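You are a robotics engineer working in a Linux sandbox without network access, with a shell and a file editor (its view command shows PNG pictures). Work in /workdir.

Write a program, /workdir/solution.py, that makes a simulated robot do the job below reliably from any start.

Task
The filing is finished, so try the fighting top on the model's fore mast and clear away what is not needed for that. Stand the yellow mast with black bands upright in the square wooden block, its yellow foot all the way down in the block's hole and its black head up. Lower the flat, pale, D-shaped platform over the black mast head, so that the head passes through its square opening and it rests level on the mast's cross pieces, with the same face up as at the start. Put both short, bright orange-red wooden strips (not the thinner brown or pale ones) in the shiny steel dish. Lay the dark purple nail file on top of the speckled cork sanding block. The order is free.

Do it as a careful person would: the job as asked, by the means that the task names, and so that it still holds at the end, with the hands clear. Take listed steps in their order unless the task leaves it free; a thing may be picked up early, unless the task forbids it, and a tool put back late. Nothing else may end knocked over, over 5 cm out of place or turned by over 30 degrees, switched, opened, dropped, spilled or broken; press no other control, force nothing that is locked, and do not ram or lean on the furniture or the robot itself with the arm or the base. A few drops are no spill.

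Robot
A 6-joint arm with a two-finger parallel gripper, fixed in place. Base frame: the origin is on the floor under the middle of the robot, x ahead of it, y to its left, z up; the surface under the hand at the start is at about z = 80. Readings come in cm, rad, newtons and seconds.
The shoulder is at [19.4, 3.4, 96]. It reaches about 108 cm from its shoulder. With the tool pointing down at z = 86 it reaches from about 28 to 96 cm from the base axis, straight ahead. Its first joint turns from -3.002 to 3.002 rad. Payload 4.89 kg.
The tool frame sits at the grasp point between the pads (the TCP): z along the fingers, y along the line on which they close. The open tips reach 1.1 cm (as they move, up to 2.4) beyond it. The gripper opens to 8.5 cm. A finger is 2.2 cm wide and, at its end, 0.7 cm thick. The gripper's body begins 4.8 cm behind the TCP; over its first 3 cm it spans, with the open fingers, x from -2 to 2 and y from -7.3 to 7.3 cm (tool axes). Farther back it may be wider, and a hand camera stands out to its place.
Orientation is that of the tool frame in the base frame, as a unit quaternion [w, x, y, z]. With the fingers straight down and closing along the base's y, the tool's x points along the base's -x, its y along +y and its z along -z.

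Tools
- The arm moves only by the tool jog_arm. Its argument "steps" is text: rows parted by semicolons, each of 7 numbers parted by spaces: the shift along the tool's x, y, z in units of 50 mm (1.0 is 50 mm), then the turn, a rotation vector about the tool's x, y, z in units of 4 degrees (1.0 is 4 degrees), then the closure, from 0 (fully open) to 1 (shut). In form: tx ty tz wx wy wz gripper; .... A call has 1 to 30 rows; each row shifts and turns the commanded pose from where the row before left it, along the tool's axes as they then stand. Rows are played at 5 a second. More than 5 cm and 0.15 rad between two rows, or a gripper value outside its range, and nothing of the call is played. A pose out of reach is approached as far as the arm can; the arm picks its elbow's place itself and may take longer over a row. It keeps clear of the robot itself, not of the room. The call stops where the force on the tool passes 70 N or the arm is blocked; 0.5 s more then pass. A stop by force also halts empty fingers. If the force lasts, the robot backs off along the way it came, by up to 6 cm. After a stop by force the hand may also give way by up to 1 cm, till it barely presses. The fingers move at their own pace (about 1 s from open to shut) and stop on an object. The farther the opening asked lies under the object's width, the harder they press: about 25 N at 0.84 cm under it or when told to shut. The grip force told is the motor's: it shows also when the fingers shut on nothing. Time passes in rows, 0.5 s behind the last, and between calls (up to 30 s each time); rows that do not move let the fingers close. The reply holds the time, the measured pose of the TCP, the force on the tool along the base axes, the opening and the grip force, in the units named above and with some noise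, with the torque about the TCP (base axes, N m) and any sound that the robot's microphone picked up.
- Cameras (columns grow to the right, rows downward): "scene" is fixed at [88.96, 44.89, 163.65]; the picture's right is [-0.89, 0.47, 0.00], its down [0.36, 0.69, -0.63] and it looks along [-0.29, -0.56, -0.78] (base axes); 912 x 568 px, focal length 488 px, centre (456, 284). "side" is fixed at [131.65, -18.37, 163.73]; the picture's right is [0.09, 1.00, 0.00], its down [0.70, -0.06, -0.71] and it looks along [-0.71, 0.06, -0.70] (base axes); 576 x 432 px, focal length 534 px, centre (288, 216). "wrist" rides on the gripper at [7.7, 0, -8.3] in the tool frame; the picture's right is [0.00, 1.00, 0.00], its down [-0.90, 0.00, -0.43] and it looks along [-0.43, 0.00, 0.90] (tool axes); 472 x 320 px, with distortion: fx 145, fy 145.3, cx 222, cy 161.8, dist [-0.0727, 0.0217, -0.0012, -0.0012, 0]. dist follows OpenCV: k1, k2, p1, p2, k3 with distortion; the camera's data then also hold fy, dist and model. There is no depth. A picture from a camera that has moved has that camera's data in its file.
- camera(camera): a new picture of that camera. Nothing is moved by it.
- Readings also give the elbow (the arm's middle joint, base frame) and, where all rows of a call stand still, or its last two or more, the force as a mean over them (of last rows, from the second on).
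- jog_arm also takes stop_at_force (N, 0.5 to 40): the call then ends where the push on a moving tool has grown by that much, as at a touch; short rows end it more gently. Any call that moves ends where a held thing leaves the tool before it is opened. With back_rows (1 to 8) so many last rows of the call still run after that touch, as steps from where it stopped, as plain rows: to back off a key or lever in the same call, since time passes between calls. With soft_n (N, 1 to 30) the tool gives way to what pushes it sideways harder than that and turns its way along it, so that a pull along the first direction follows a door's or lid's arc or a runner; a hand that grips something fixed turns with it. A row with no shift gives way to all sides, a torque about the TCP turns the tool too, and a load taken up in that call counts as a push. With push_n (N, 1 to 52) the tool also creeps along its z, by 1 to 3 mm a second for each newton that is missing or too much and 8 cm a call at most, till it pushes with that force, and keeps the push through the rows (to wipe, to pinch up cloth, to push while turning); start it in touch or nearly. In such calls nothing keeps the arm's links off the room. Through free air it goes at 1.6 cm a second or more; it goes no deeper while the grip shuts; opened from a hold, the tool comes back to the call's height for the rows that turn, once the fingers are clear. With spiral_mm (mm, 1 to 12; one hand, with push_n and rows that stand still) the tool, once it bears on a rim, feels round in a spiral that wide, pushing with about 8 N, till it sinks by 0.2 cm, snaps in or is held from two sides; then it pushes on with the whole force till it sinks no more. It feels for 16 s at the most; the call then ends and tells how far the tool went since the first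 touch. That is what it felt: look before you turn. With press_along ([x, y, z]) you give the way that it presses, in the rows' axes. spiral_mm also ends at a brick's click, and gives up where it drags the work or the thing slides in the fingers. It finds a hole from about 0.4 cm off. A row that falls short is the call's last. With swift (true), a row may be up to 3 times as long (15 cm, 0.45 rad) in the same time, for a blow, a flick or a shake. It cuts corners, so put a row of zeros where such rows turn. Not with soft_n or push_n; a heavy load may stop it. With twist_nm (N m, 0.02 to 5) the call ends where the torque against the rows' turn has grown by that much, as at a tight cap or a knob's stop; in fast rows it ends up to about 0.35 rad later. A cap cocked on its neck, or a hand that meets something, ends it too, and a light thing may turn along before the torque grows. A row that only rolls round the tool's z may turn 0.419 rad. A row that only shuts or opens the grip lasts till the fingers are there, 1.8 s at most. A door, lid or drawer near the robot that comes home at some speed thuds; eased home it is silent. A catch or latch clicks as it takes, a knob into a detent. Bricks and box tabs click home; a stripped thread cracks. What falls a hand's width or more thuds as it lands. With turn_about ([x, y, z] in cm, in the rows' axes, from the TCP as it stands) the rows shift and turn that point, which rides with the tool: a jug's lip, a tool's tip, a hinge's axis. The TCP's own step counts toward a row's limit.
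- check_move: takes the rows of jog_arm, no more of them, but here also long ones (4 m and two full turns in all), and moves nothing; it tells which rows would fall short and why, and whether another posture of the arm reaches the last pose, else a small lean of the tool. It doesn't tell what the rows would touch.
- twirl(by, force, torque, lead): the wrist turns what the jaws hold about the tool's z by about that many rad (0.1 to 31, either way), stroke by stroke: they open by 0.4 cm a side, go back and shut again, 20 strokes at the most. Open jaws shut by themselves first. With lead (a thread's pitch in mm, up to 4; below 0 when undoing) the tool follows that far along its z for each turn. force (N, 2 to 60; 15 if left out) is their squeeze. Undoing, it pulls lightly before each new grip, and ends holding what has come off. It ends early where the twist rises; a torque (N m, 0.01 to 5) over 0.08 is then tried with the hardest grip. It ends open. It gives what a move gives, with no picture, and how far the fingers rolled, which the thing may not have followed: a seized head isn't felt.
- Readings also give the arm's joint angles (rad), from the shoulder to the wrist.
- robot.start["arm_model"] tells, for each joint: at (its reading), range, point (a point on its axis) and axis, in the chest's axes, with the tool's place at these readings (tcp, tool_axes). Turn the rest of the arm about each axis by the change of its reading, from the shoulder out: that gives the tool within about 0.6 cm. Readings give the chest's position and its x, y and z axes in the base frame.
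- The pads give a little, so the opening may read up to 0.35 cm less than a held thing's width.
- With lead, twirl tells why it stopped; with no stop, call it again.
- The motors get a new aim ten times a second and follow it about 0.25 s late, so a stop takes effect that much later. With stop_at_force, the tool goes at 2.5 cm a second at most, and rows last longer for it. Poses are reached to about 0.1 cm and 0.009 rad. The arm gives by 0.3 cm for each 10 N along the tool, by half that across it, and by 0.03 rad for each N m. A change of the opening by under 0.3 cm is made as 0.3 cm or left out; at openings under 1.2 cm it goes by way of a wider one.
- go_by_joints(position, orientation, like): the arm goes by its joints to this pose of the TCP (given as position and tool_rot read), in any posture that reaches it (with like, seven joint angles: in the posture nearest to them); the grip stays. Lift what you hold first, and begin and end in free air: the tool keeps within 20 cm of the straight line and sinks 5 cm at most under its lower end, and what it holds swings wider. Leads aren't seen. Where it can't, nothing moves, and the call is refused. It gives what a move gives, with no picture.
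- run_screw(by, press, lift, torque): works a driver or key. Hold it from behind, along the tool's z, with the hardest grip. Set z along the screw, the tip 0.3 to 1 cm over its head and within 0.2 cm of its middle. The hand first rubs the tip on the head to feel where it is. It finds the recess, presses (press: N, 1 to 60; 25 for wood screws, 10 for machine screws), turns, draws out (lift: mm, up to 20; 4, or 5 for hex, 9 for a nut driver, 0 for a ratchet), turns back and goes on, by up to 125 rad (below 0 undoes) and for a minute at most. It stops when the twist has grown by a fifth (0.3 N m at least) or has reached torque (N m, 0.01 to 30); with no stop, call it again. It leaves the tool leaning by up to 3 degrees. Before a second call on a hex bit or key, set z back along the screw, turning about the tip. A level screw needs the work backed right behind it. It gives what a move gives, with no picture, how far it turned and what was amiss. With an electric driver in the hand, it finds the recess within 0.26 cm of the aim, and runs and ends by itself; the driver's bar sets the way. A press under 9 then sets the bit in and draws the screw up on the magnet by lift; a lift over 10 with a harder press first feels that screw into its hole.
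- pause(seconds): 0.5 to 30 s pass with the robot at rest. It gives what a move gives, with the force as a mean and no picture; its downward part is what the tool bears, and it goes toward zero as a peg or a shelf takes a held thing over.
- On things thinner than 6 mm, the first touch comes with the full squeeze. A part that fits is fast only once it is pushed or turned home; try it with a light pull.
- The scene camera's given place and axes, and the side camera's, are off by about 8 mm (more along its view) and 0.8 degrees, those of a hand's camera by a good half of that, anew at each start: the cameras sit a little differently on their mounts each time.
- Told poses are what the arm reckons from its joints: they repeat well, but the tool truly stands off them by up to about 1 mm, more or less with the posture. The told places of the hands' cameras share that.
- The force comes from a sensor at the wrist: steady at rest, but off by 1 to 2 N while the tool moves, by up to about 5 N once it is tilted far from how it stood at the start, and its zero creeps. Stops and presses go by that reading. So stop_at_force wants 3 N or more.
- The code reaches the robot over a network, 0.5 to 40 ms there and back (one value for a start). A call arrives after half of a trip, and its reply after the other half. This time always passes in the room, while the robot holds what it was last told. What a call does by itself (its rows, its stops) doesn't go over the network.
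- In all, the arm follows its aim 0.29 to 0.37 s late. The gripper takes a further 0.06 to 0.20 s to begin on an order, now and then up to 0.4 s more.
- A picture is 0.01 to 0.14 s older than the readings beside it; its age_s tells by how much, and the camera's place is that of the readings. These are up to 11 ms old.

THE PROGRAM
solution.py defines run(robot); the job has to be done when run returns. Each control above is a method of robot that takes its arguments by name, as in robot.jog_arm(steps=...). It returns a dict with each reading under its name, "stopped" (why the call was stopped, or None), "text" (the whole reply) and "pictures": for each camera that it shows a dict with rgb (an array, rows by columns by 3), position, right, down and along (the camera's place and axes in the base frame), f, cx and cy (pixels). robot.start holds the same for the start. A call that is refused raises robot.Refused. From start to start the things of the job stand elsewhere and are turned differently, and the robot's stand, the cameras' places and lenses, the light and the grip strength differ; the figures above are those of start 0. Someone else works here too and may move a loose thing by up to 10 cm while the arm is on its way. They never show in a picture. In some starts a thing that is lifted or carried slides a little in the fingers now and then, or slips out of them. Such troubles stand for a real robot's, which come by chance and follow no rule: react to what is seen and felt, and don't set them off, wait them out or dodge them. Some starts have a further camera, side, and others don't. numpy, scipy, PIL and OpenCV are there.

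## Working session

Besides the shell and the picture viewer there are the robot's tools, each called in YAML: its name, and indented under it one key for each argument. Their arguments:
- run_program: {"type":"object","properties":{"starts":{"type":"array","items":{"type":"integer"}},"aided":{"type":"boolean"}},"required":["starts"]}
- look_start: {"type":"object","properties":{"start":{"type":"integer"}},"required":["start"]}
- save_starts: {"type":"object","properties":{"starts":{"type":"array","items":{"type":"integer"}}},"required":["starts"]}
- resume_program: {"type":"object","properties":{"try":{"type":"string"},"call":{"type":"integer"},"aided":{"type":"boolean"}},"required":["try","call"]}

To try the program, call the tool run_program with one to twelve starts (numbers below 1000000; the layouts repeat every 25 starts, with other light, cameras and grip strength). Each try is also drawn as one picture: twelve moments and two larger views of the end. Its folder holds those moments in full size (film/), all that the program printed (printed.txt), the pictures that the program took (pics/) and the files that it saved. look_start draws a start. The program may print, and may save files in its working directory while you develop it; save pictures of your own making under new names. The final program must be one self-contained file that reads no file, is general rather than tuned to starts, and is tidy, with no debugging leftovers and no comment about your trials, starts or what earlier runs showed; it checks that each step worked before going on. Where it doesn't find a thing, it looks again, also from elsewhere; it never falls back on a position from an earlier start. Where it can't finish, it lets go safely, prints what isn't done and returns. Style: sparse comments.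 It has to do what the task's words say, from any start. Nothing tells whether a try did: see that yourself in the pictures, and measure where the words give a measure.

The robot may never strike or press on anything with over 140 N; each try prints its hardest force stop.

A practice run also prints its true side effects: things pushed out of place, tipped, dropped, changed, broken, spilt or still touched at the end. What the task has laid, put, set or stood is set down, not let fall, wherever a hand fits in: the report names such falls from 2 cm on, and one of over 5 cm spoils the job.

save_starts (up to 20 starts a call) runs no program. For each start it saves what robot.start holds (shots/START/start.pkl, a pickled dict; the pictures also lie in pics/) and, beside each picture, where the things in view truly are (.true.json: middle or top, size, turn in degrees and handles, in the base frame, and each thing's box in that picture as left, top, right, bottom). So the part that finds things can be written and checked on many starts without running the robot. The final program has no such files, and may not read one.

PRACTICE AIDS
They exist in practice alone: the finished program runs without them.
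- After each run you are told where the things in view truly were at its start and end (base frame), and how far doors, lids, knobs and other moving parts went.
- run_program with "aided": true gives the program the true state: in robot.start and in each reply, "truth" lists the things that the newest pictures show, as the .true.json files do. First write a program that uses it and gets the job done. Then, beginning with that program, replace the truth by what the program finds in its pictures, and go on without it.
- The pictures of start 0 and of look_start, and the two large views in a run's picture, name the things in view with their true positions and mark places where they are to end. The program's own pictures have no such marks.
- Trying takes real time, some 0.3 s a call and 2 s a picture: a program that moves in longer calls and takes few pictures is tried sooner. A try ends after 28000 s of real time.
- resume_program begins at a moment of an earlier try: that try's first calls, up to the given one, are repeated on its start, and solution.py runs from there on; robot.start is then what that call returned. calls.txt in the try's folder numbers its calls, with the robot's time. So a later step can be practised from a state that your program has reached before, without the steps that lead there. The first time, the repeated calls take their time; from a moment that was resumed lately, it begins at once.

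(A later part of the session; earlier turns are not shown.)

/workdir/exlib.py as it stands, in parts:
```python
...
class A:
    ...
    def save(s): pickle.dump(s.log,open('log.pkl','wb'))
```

View /workdir/v/a.png

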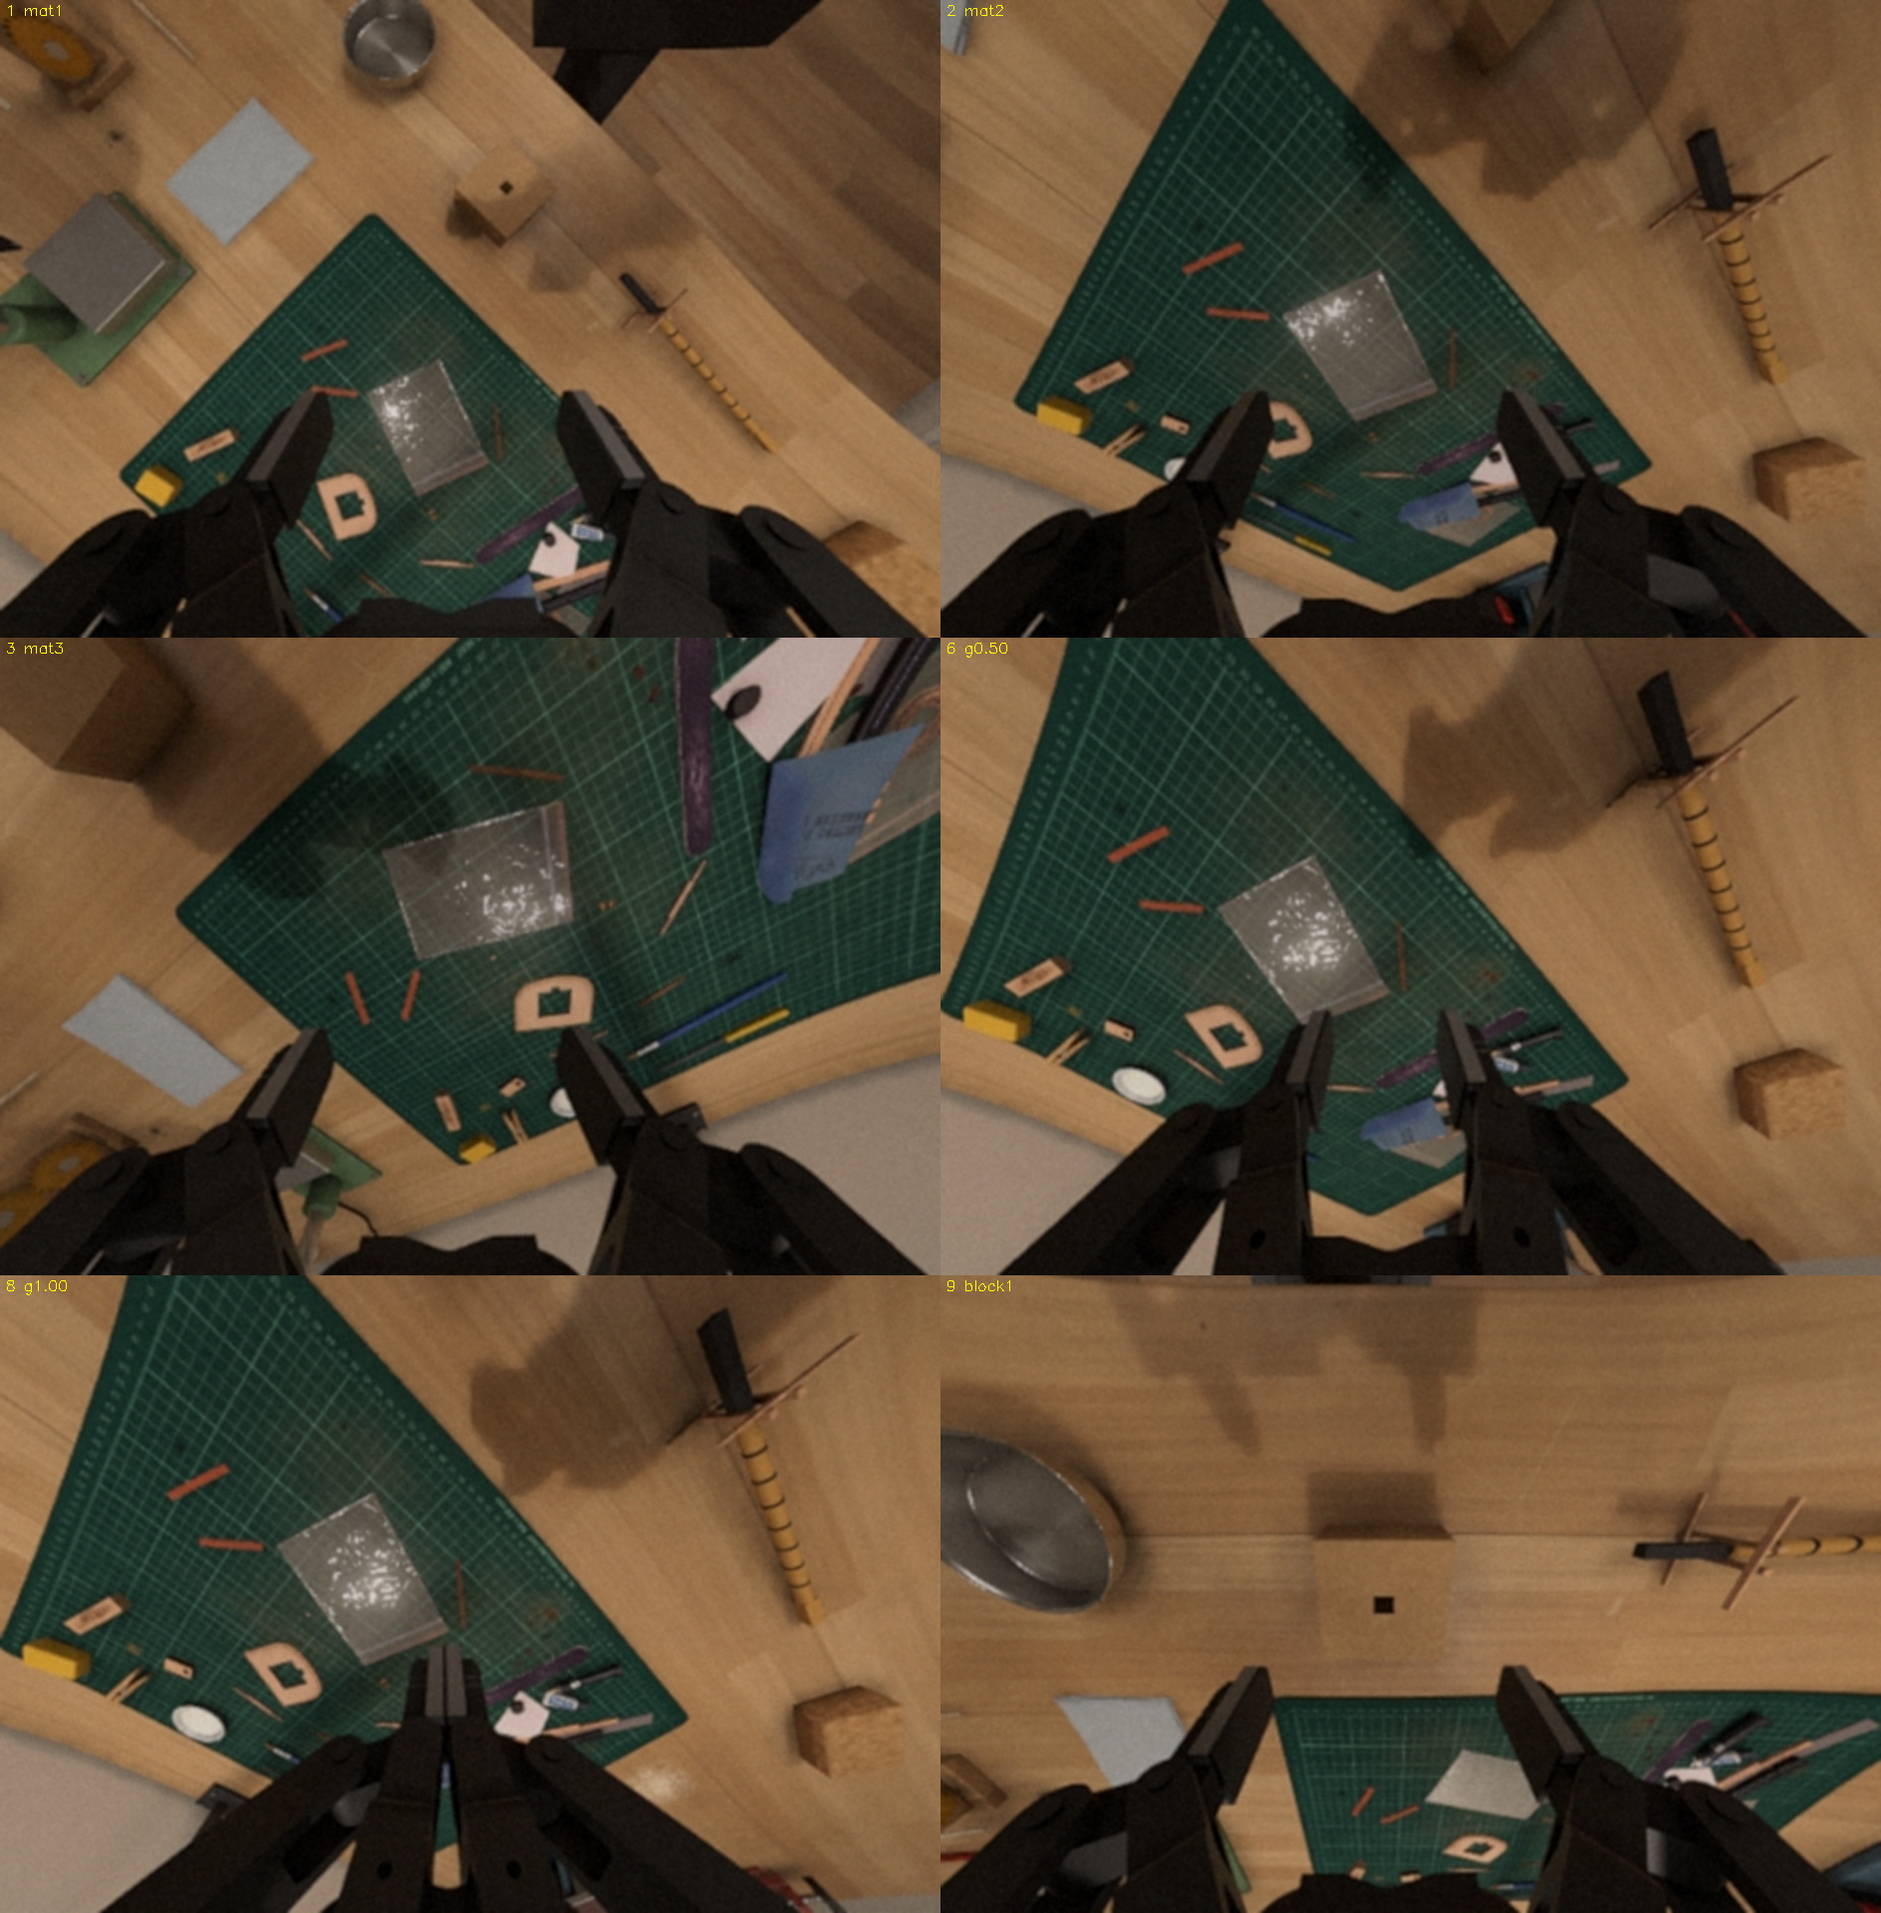

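View /workdir/v/b.png

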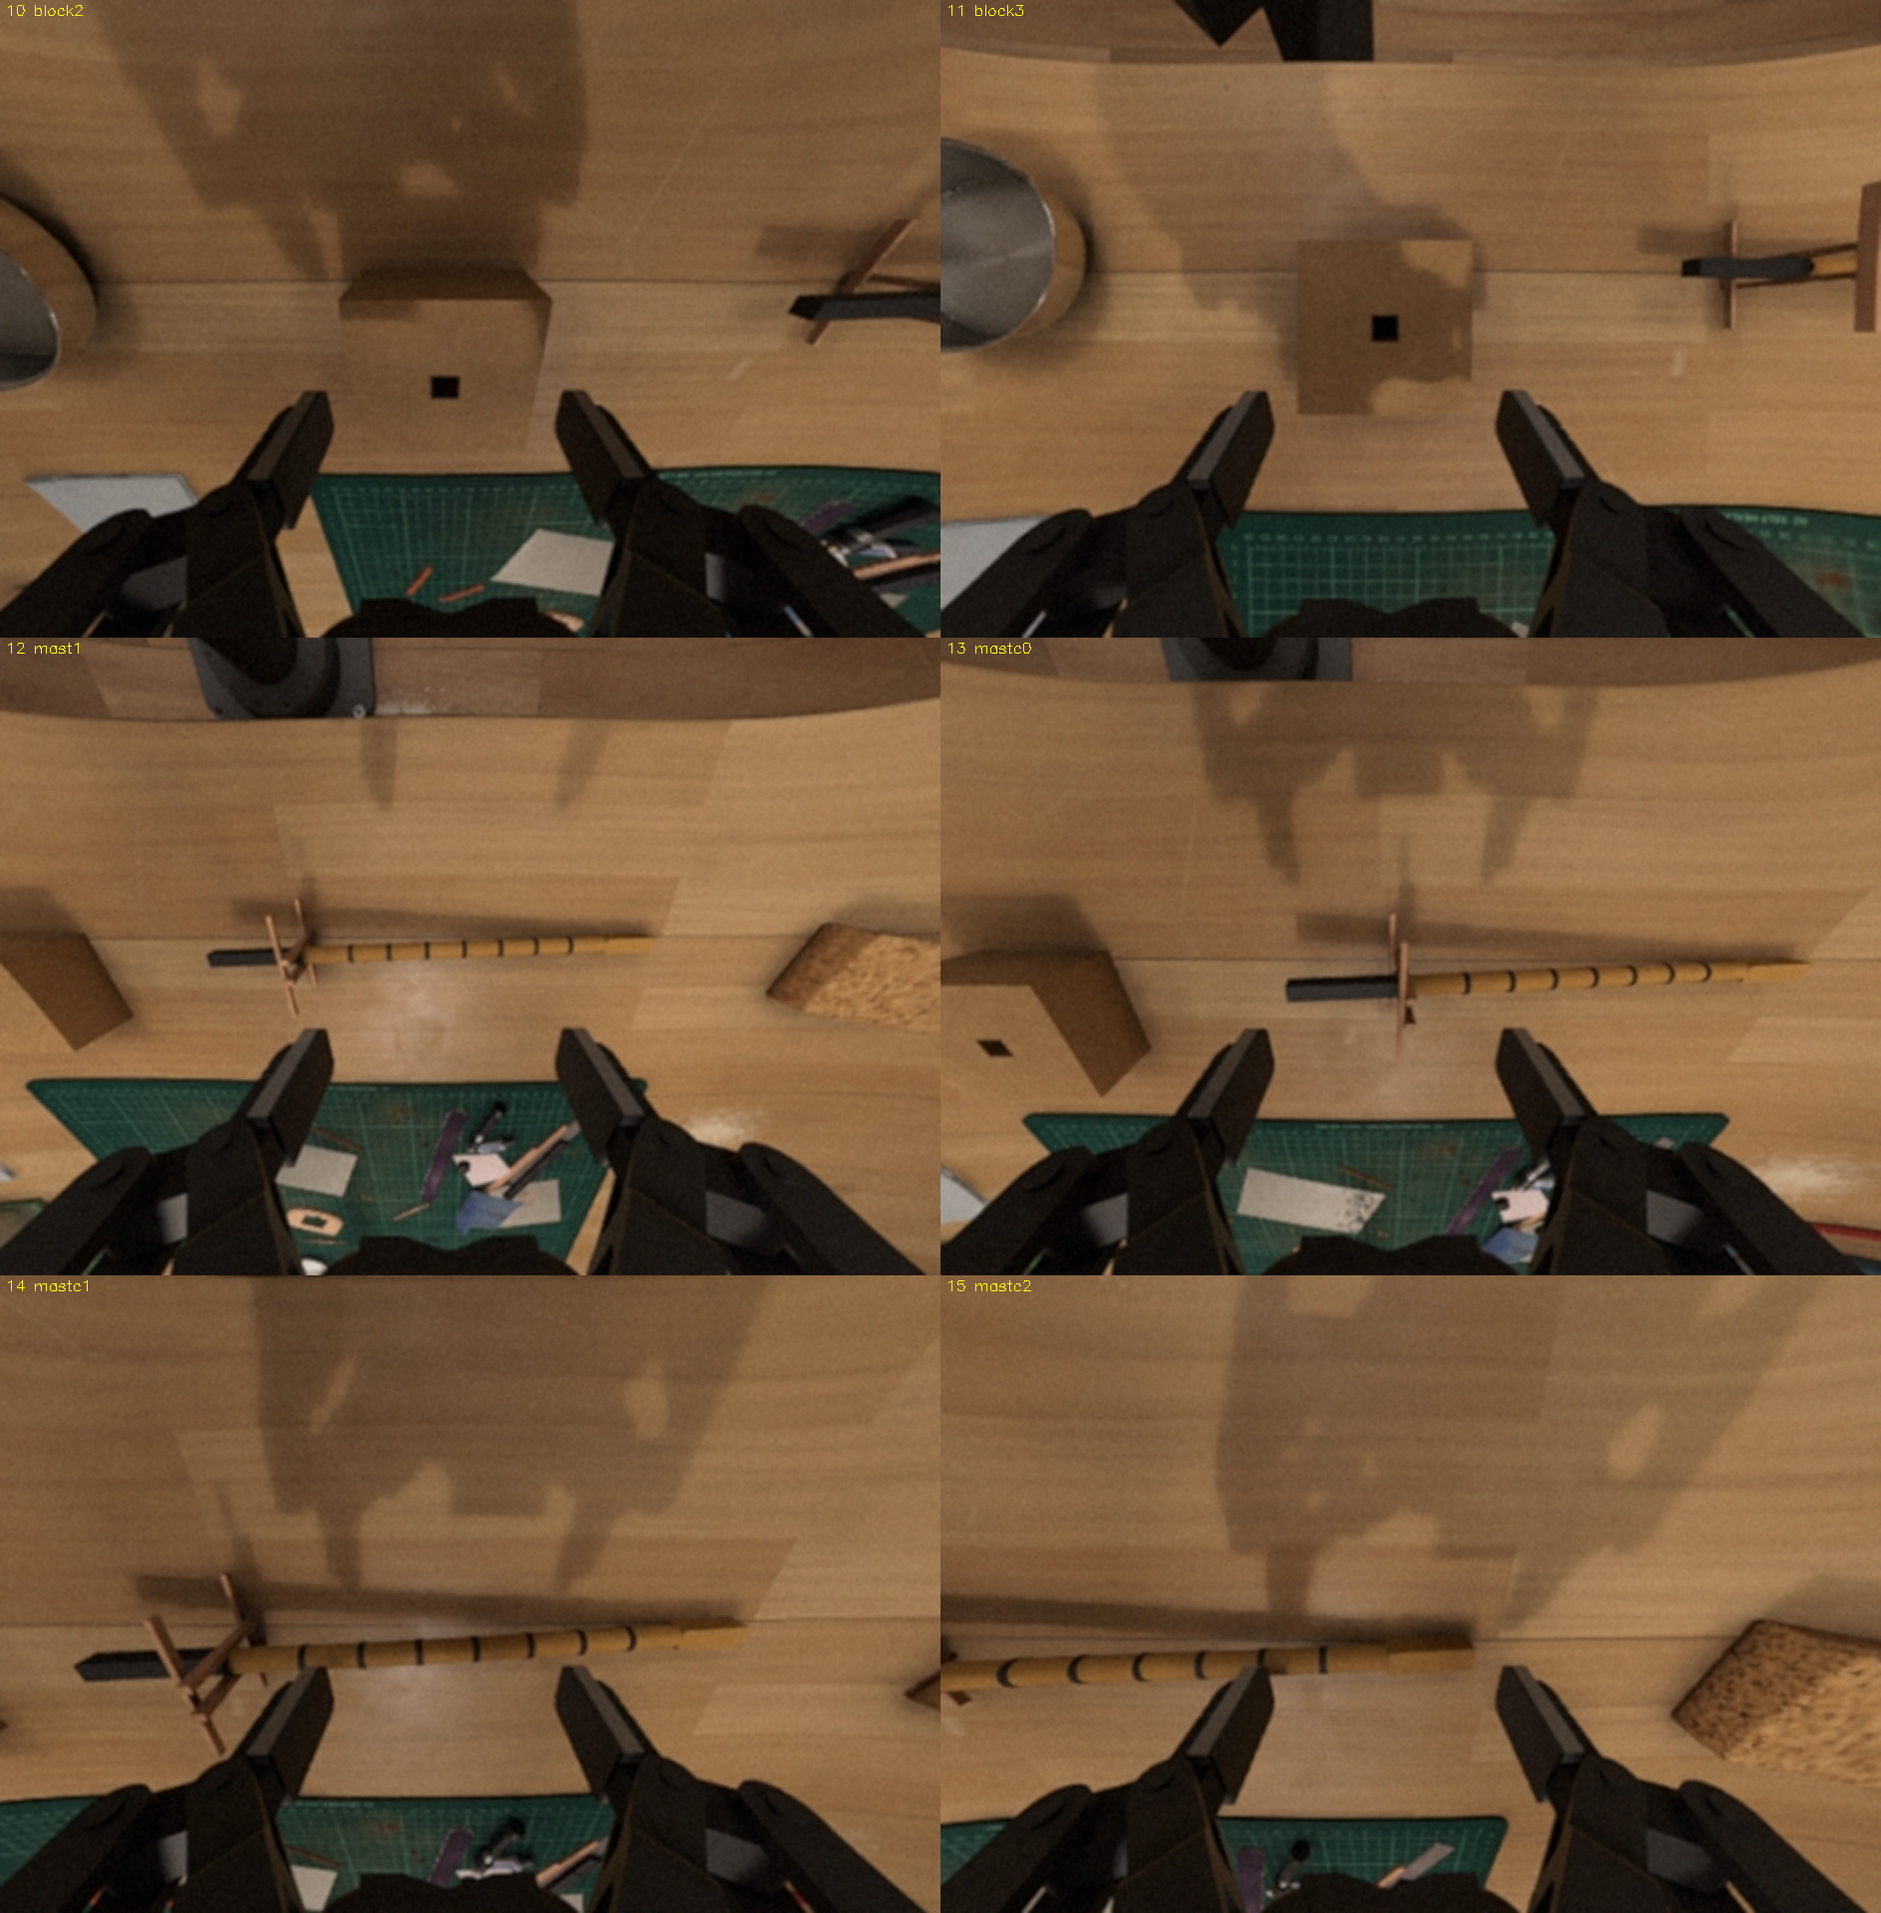

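View /workdir/v/c.png

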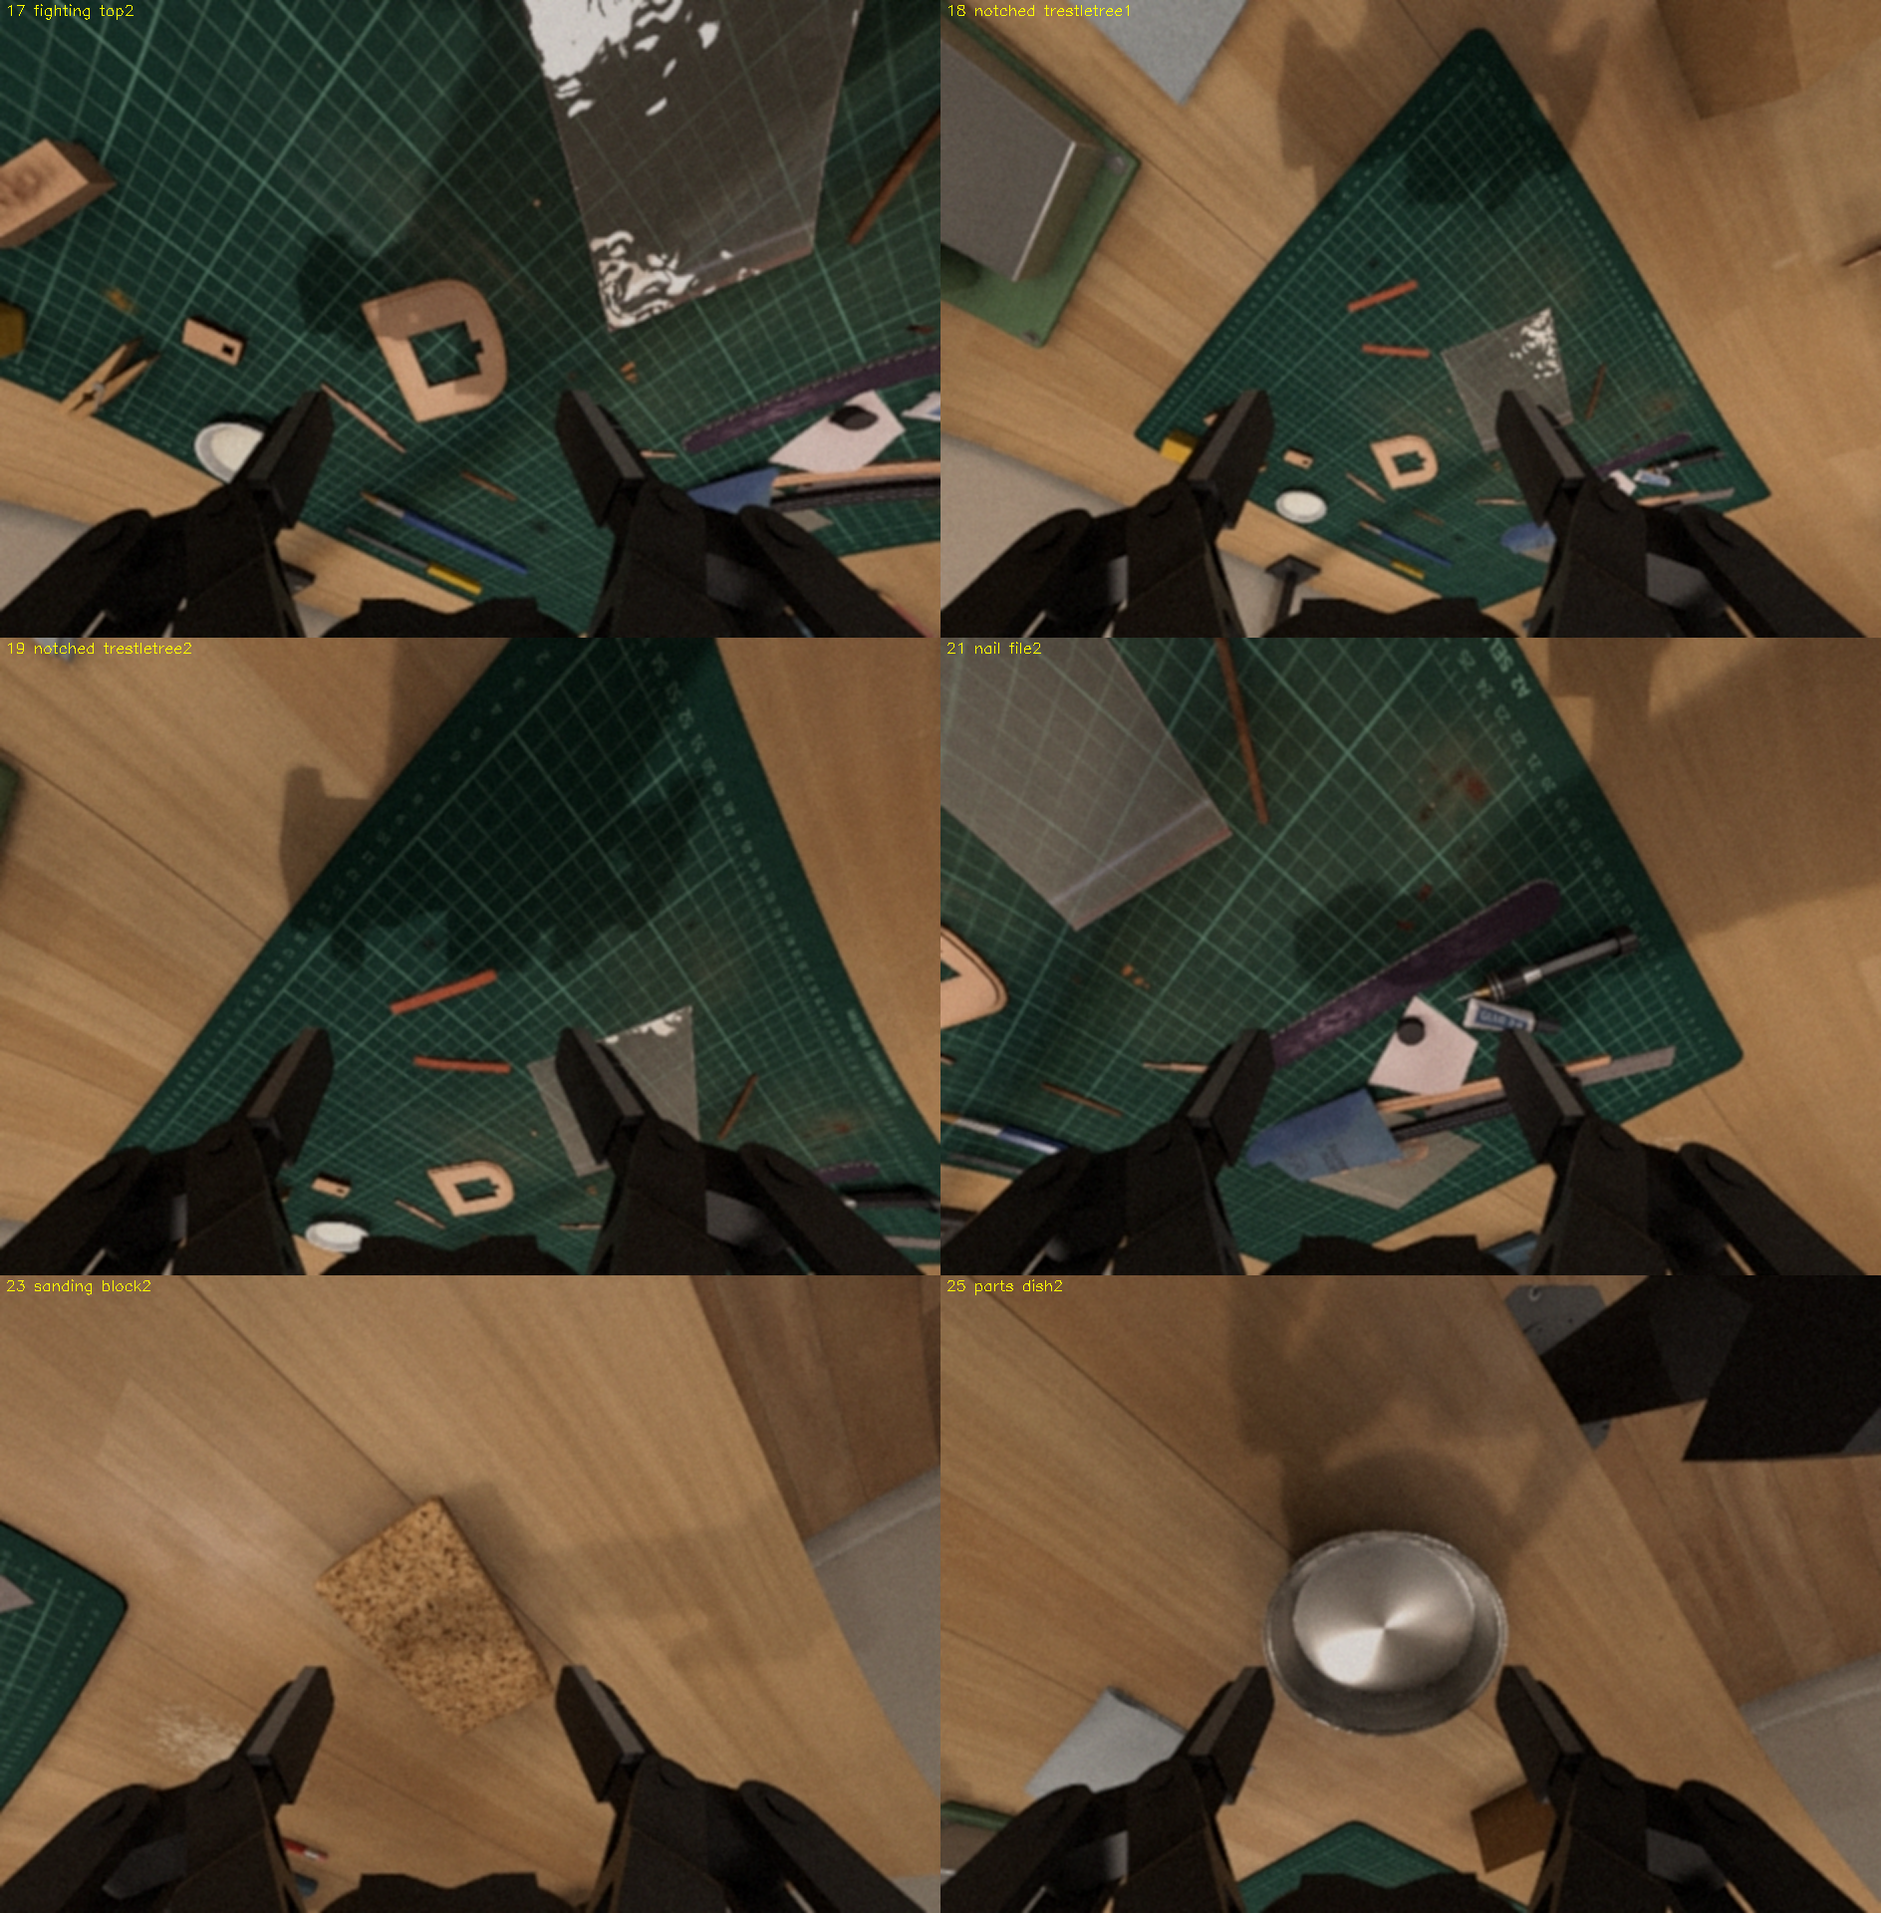

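```bash
cd /workdir; mkdir -p src; cat > vis0.py <<'E'
import numpy as np, cv2, pickle, sys
from scipy.spatial.transform import Rotation as Rot
from scipy.optimize import least_squares
from PIL import Image
class View:
    def __init__(s,pic,fix=None):
        s.pic=pic; s.rgb=np.asarray(pic['rgb']); s.h,s.w=s.rgb.shape[:2]
        s.R0=Rot.from_matrix(np.c_[pic['right'],pic['down'],pic['along']]).as_matrix(); s.p0=np.array(pic['position'],float)
        s.f=np.array([pic['f'],pic.get('fy',pic['f'])]); s.c=np.array([pic['cx'],pic['cy']])+OFF
        s.k=np.array(pic.get('dist',np.zeros(5)),float); s.wrist='dist' in pic
        s.set(np.zeros(6) if fix is None else fix)
    def set(s,fix):
        s.p=s.p0+s.R0@fix[:3]; s.R=s.R0@Rot.from_rotvec(fix[3:6]).as_matrix(); return s
    def dist(s,x,y):
        k1,k2,p1,p2,k3=s.k; r=x*x+y*y; a=1+r*(k1+r*(k2+r*k3))
        return x*a+2*p1*x*y+p2*(r+2*x*x), y*a+p1*(r+2*y*y)+2*p2*x*y
    def px(s,P):
        q=(np.asarray(P,float)-s.p)@s.R; z=np.maximum(q[...,2],1e-3)
        x,y=s.dist(np.clip(q[...,0]/z,-3,3),np.clip(q[...,1]/z,-3,3))
        return np.stack([x,y],-1)*s.f+s.c
    def ray(s,uv):
        d=(np.asarray(uv,float)-s.c)/s.f; x,y=d[...,0].copy(),d[...,1].copy()
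        for _ in range(12):
            a,b=s.dist(x,y); x+=0.9*(d[...,0]-a); y+=0.9*(d[...,1]-b)
        return np.stack([x,y,np.ones_like(x)],-1)@s.R.T
    def at(s,uv,z):
        r=s.ray(uv); return s.p+r*((z-s.p[2])/r[...,2])[...,None]
    def sample(s,img,P,interp=cv2.INTER_LINEAR):
        uv=s.px(P).astype(np.float32); return cv2.remap(img,uv[...,0],uv[...,1],interp)
OFF=-0.5
def grid(c,half,res,z,yaw=0):
    hx,hy=np.broadcast_to(half,2)
    X,Y=np.meshgrid(np.arange(-hx,hx+1e-6,res),np.arange(-hy,hy+1e-6,res))
    ca,sa=np.cos(yaw),np.sin(yaw)
    return np.stack([c[0]+ca*X-sa*Y,c[1]+sa*X+ca*Y,np.full_like(X,z)],-1)
def fingermask():
    m=np.ones((320,472),np.uint8)
    cv2.fillPoly(m,[np.array([(0,290),(60,245),(100,240),(148,188),(175,188),(175,230),(160,270),(170,290),(280,290),(290,270),(272,230),(272,188),(300,188),(350,240),(390,245),(472,305),(472,320),(0,320)])],0)
    m[:2]=0;m[-2:]=0;m[:,:2]=0;m[:,-2:]=0
    return m
def calibrate(views,c,z,verbose=True,zfix=False):
    x=np.zeros(7); FM=fingermask()
    for it,(mode,half,search,res) in enumerate([('c',4,2.0,0.2),('c',3,0.8,0.1),('g',2,0.35,0.07),('g',2,0.25,0.07)]):
        G=grid(c,24,res,z+x[6]); O=[];M=[];mat=[]
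        for v in views:
            v.set(x); L=np.log(v.rgb.astype(np.float32)+8); rg=L[...,0]-L[...,1]
            o=v.sample(rg if mode=='c' else L[...,1]-cv2.GaussianBlur(L[...,1],(0,0),3),G,cv2.INTER_CUBIC)
            d=np.linalg.norm(G-v.p,axis=-1)
            m=(v.sample(FM,G,cv2.INTER_NEAREST)>0)&(d<(45 if mode=='c' else 30))
            if mode=='g': m&=v.sample(cv2.GaussianBlur(rg,(0,0),1),G)<-0.1
            O.append(o);M.append(m)
        h=int(half/res);s=int(search/res);obs=[]
        for i in range(len(views)):
            for j in range(i+1,len(views)):
                for r in range(h+s,G.shape[0]-h-s,h):
                    for q in range(h+s,G.shape[1]-h-s,h):
                        a=np.s_[r-h:r+h+1,q-h:q+h+1]; b=np.s_[r-h-s:r+h+s+1,q-h-s:q+h+s+1]
                        if not(M[i][a].all() and M[j][a].all()): continue
                        S=cv2.matchTemplate(O[j][b],O[i][a],cv2.TM_CCOEFF_NORMED); _,mx,_,(u,w)=cv2.minMaxLoc(S)
                        if mx<(0.8 if mode=='c' else 0.5) or not(0<u<2*s and 0<w<2*s): continue
                        gy,gx=np.gradient(S[w-1:w+2,u-1:u+2]); g=np.array([gx[1,1],gy[1,1]])
                        H=np.array([[S[w,u+1]+S[w,u-1]-2*mx,0],[0,S[w+1,u]+S[w-1,u]-2*mx]]); H[0,1]=H[1,0]=(S[w+1,u+1]+S[w-1,u-1]-S[w+1,u-1]-S[w-1,u+1])/4
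                        e=np.linalg.eigvalsh(-H)
                        if e[0]<0.2*e[1]: continue
                        d=np.array([u-s,w-s])-np.linalg.solve(H,g)
                        obs.append((i,j,*views[i].px(G[r,q]),*views[j].px(G[r,q]+[*(d*res),0])))
        obs=np.array(obs); I=obs[:,0].astype(int);J=obs[:,1].astype(int)
        def resid(x):
            A=np.zeros((len(obs),3));B=A.copy()
            for k,v in enumerate(views):
                v.set(x); A[I==k]=v.at(obs[I==k,2:4],z+x[6]); B[J==k]=v.at(obs[J==k,4:6],z+x[6])
            return np.r_[(A-B)[:,:2].ravel(),x[:3]*0.05,x[3:6]*3,x[6]*(100 if zfix else 0.05)]
        r=least_squares(resid,x,loss='soft_l1',f_scale=0.1 if mode=='c' else 0.04,x_scale=[1,1,1,.02,.02,.02,1]); x=r.x
        if verbose: print(mode,len(obs),np.round(x[:3],3),np.round(np.degrees(x[3:6]),2),round(x[6],3),'med',np.median(np.abs(r.fun[:-7])).round(4))
    for v in views: v.set(x)
    return x
if __name__=='__main__':
    L=pickle.load(open('runs/002_start0/log.pkl','rb'))
    for OFF in (0,-0.5):
      for idx in ([1,2,3,4],[1,2,3,4,9,11,16,17,18,19,20,21]):
        V=[View(L[i][2]['pictures']['wrist']) for i in idx]
        calibrate(V,(68,-38),80.3)
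E
time python3 vis0.py
```

```text
c 135 [-0.089 -0.262  1.285] [0.12 0.31 0.07] -0.219 med 0.0364
c 226 [-0.074 -0.216  1.221] [0.15 0.27 0.08] -0.115 med 0.0308
g 72 [-0.06   0.01   0.612] [0.02 0.19 0.19] 0.508 med 0.0046
g 72 [-0.059  0.011  0.613] [0.02 0.19 0.19] 0.507 med 0.0045
c 465 [-0.1   -0.253  1.269] [0.07 0.3  0.17] -0.044 med 0.0448
c 986 [-0.093 -0.189  1.211] [0.16 0.28 0.17] 0.019 med 0.0418
g 424 [-0.09  -0.07   0.854] [0.07 0.26 0.18] 0.338 med 0.0124
g 422 [-0.093 -0.098  0.912] [0.07 0.26 0.18] 0.273 med 0.0121
c 135 [-0.143 -0.311  1.302] [0.2  0.22 0.16] -0.185 med 0.0377
c 230 [-0.126 -0.28   1.265] [0.22 0.18 0.15] -0.122 med 0.033
g 73 [-0.11  -0.019  0.603] [0.12 0.12 0.2 ] 0.522 med 0.0045
g 72 [-0.109 -0.019  0.604] [0.12 0.12 0.2 ] 0.522 med 0.0044
c 488 [-0.149 -0.271  1.265] [0.21 0.23 0.2 ] -0.034 med 0.0433
c 992 [-0.153 -0.229  1.235] [0.27 0.22 0.2 ] -0.004 med 0.0398
g 430 [-0.135 -0.125  0.916] [0.19 0.18 0.2 ] 0.264 med 0.0116
g 422 [-0.135 -0.133  0.931] [0.19 0.18 0.19] 0.247 med 0.0115
real	0m13.206s
user	0m13.406s
sys	0m0.524s
```

```bash
cd /workdir; cat > t1.py <<'E'
from vis0 import *
import vis0
L=pickle.load(open('runs/002_start0/log.pkl','rb'))
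for off in (0,-0.5):
  vis0.OFF=off
  for idx in ([1,2,3,4],[1,2,3,4,9,11,16,17,18,19,20,21]):
    V=[View(L[i][2]['pictures']['wrist']) for i in idx]
    x=calibrate(V,(68,-38),80.3,zfix=True)
V=[View(l[2]['pictures']['wrist'],x) for l in L]
np.save('fix0.npy',x)
def ortho(v,c,half,res,z,yaw): return v.sample(v.rgb,grid(c,half,res,z,yaw),cv2.INTER_CUBIC)[::-1]
# mast plane views
u=np.array([np.cos(np.radians(5))*-.7071,np.cos(np.radians(5))*-.7071,np.sin(np.radians(5))]); y=np.array([.7071,-.7071,0]); n=np.cross(u,y); n*=np.sign(n[2])
c=np.array([61.7,-4.8,81.8])
ims=[]
for i in (12,13,14,15):
  for ax in (y,n):
    S,T=np.meshgrid(np.arange(-17,17,0.02),np.arange(3.4,-3.4,-0.02) if i==13 else np.arange(1.5,-1.5,-0.02))
    im=V[i].sample(V[i].rgb,c+S[...,None]*u+T[...,None]*ax,cv2.INTER_CUBIC)
    for k in range(-17,17): cv2.line(im,(int((k+17)*50),0),(int((k+17)*50),8),(255,255,255)); cv2.putText(im,str(k),(int((k+17)*50)-5,22),0,0.4,(255,255,255))
    ims.append(im)
Image.fromarray(np.vstack(ims)).save('v/a.png')
for i in (9,10,11):
    v=V[i]; G=grid((42.4,-28.3),1.5,0.01,84.2,np.pi/4); o=v.sample(v.rgb.astype(np.float32).sum(2),G,cv2.INTER_CUBIC)
    for name,oo in (('srgb',o),('lin',o**2.2)):
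        a=(np.median(oo)-oo)/(np.median(oo)-oo[140:160,140:160].mean()); m=a>0.5
        print(i,name,np.sqrt(m.sum())*0.01,G[m].mean(0))
E
python3 t1.py
```

```text
c 135 [-0.09  -0.179  1.188] [0.16 0.31 0.07] -0.0 med 0.0376
c 229 [-0.077 -0.173  1.177] [0.17 0.27 0.07] -0.0 med 0.0322
g 73 [-0.06  -0.204  1.06 ] [0.02 0.19 0.2 ] 0.0 med 0.0049
g 72 [-0.059 -0.204  1.06 ] [0.03 0.18 0.2 ] 0.0 med 0.0044
c 465 [-0.1   -0.229  1.231] [0.09 0.3  0.17] -0.0 med 0.0433
c 986 [-0.092 -0.199  1.228] [0.16 0.28 0.17] 0.0 med 0.0419
g 424 [-0.091 -0.214  1.159] [0.08 0.26 0.18] 0.0 med 0.0124
g 422 [-0.093 -0.214  1.158] [0.07 0.26 0.18] 0.0 med 0.012
c 135 [-0.143 -0.241  1.219] [0.23 0.22 0.15] -0.0 med 0.0393
c 225 [-0.128 -0.229  1.211] [0.25 0.18 0.15] -0.0 med 0.0335
g 73 [-0.11  -0.24   1.063] [0.12 0.12 0.2 ] 0.0 med 0.0046
g 72 [-0.109 -0.24   1.063] [0.12 0.12 0.2 ] 0.0 med 0.0044
c 488 [-0.149 -0.252  1.237] [0.22 0.23 0.2 ] -0.0 med 0.0427
c 993 [-0.153 -0.225  1.232] [0.28 0.22 0.2 ] 0.0 med 0.0402
g 430 [-0.136 -0.237  1.154] [0.2  0.18 0.2 ] 0.0 med 0.0114
g 422 [-0.136 -0.238  1.154] [0.19 0.18 0.2 ] 0.0 med 0.0114
9 srgb 1.0932977636490437 [ 42.42203726 -28.31508747  84.2       ]
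9 lin 1.1798728745080973 [ 42.42509541 -28.31722331  84.2       ]
10 srgb 1.1081064930772673 [ 42.41566588 -28.29453502  84.2       ]
10 lin 0.0 [nan nan nan]
11 srgb 1.1057124400132252 [ 42.4361448  -28.32995401  84.2       ]
11 lin 0.0 [nan nan nan]/workdir/t1.py:25: RuntimeWarning: invalid value encountered in power
  for name,oo in (('srgb',o),('lin',o**2.2)):
/workdir/t1.py:27: RuntimeWarning: Mean of empty slice.
  print(i,name,np.sqrt(m.sum())*0.01,G[m].mean(0))
numpy/_core/_methods.py:136: RuntimeWarning: invalid value encountered in divide
  ret = um.true_divide(
```

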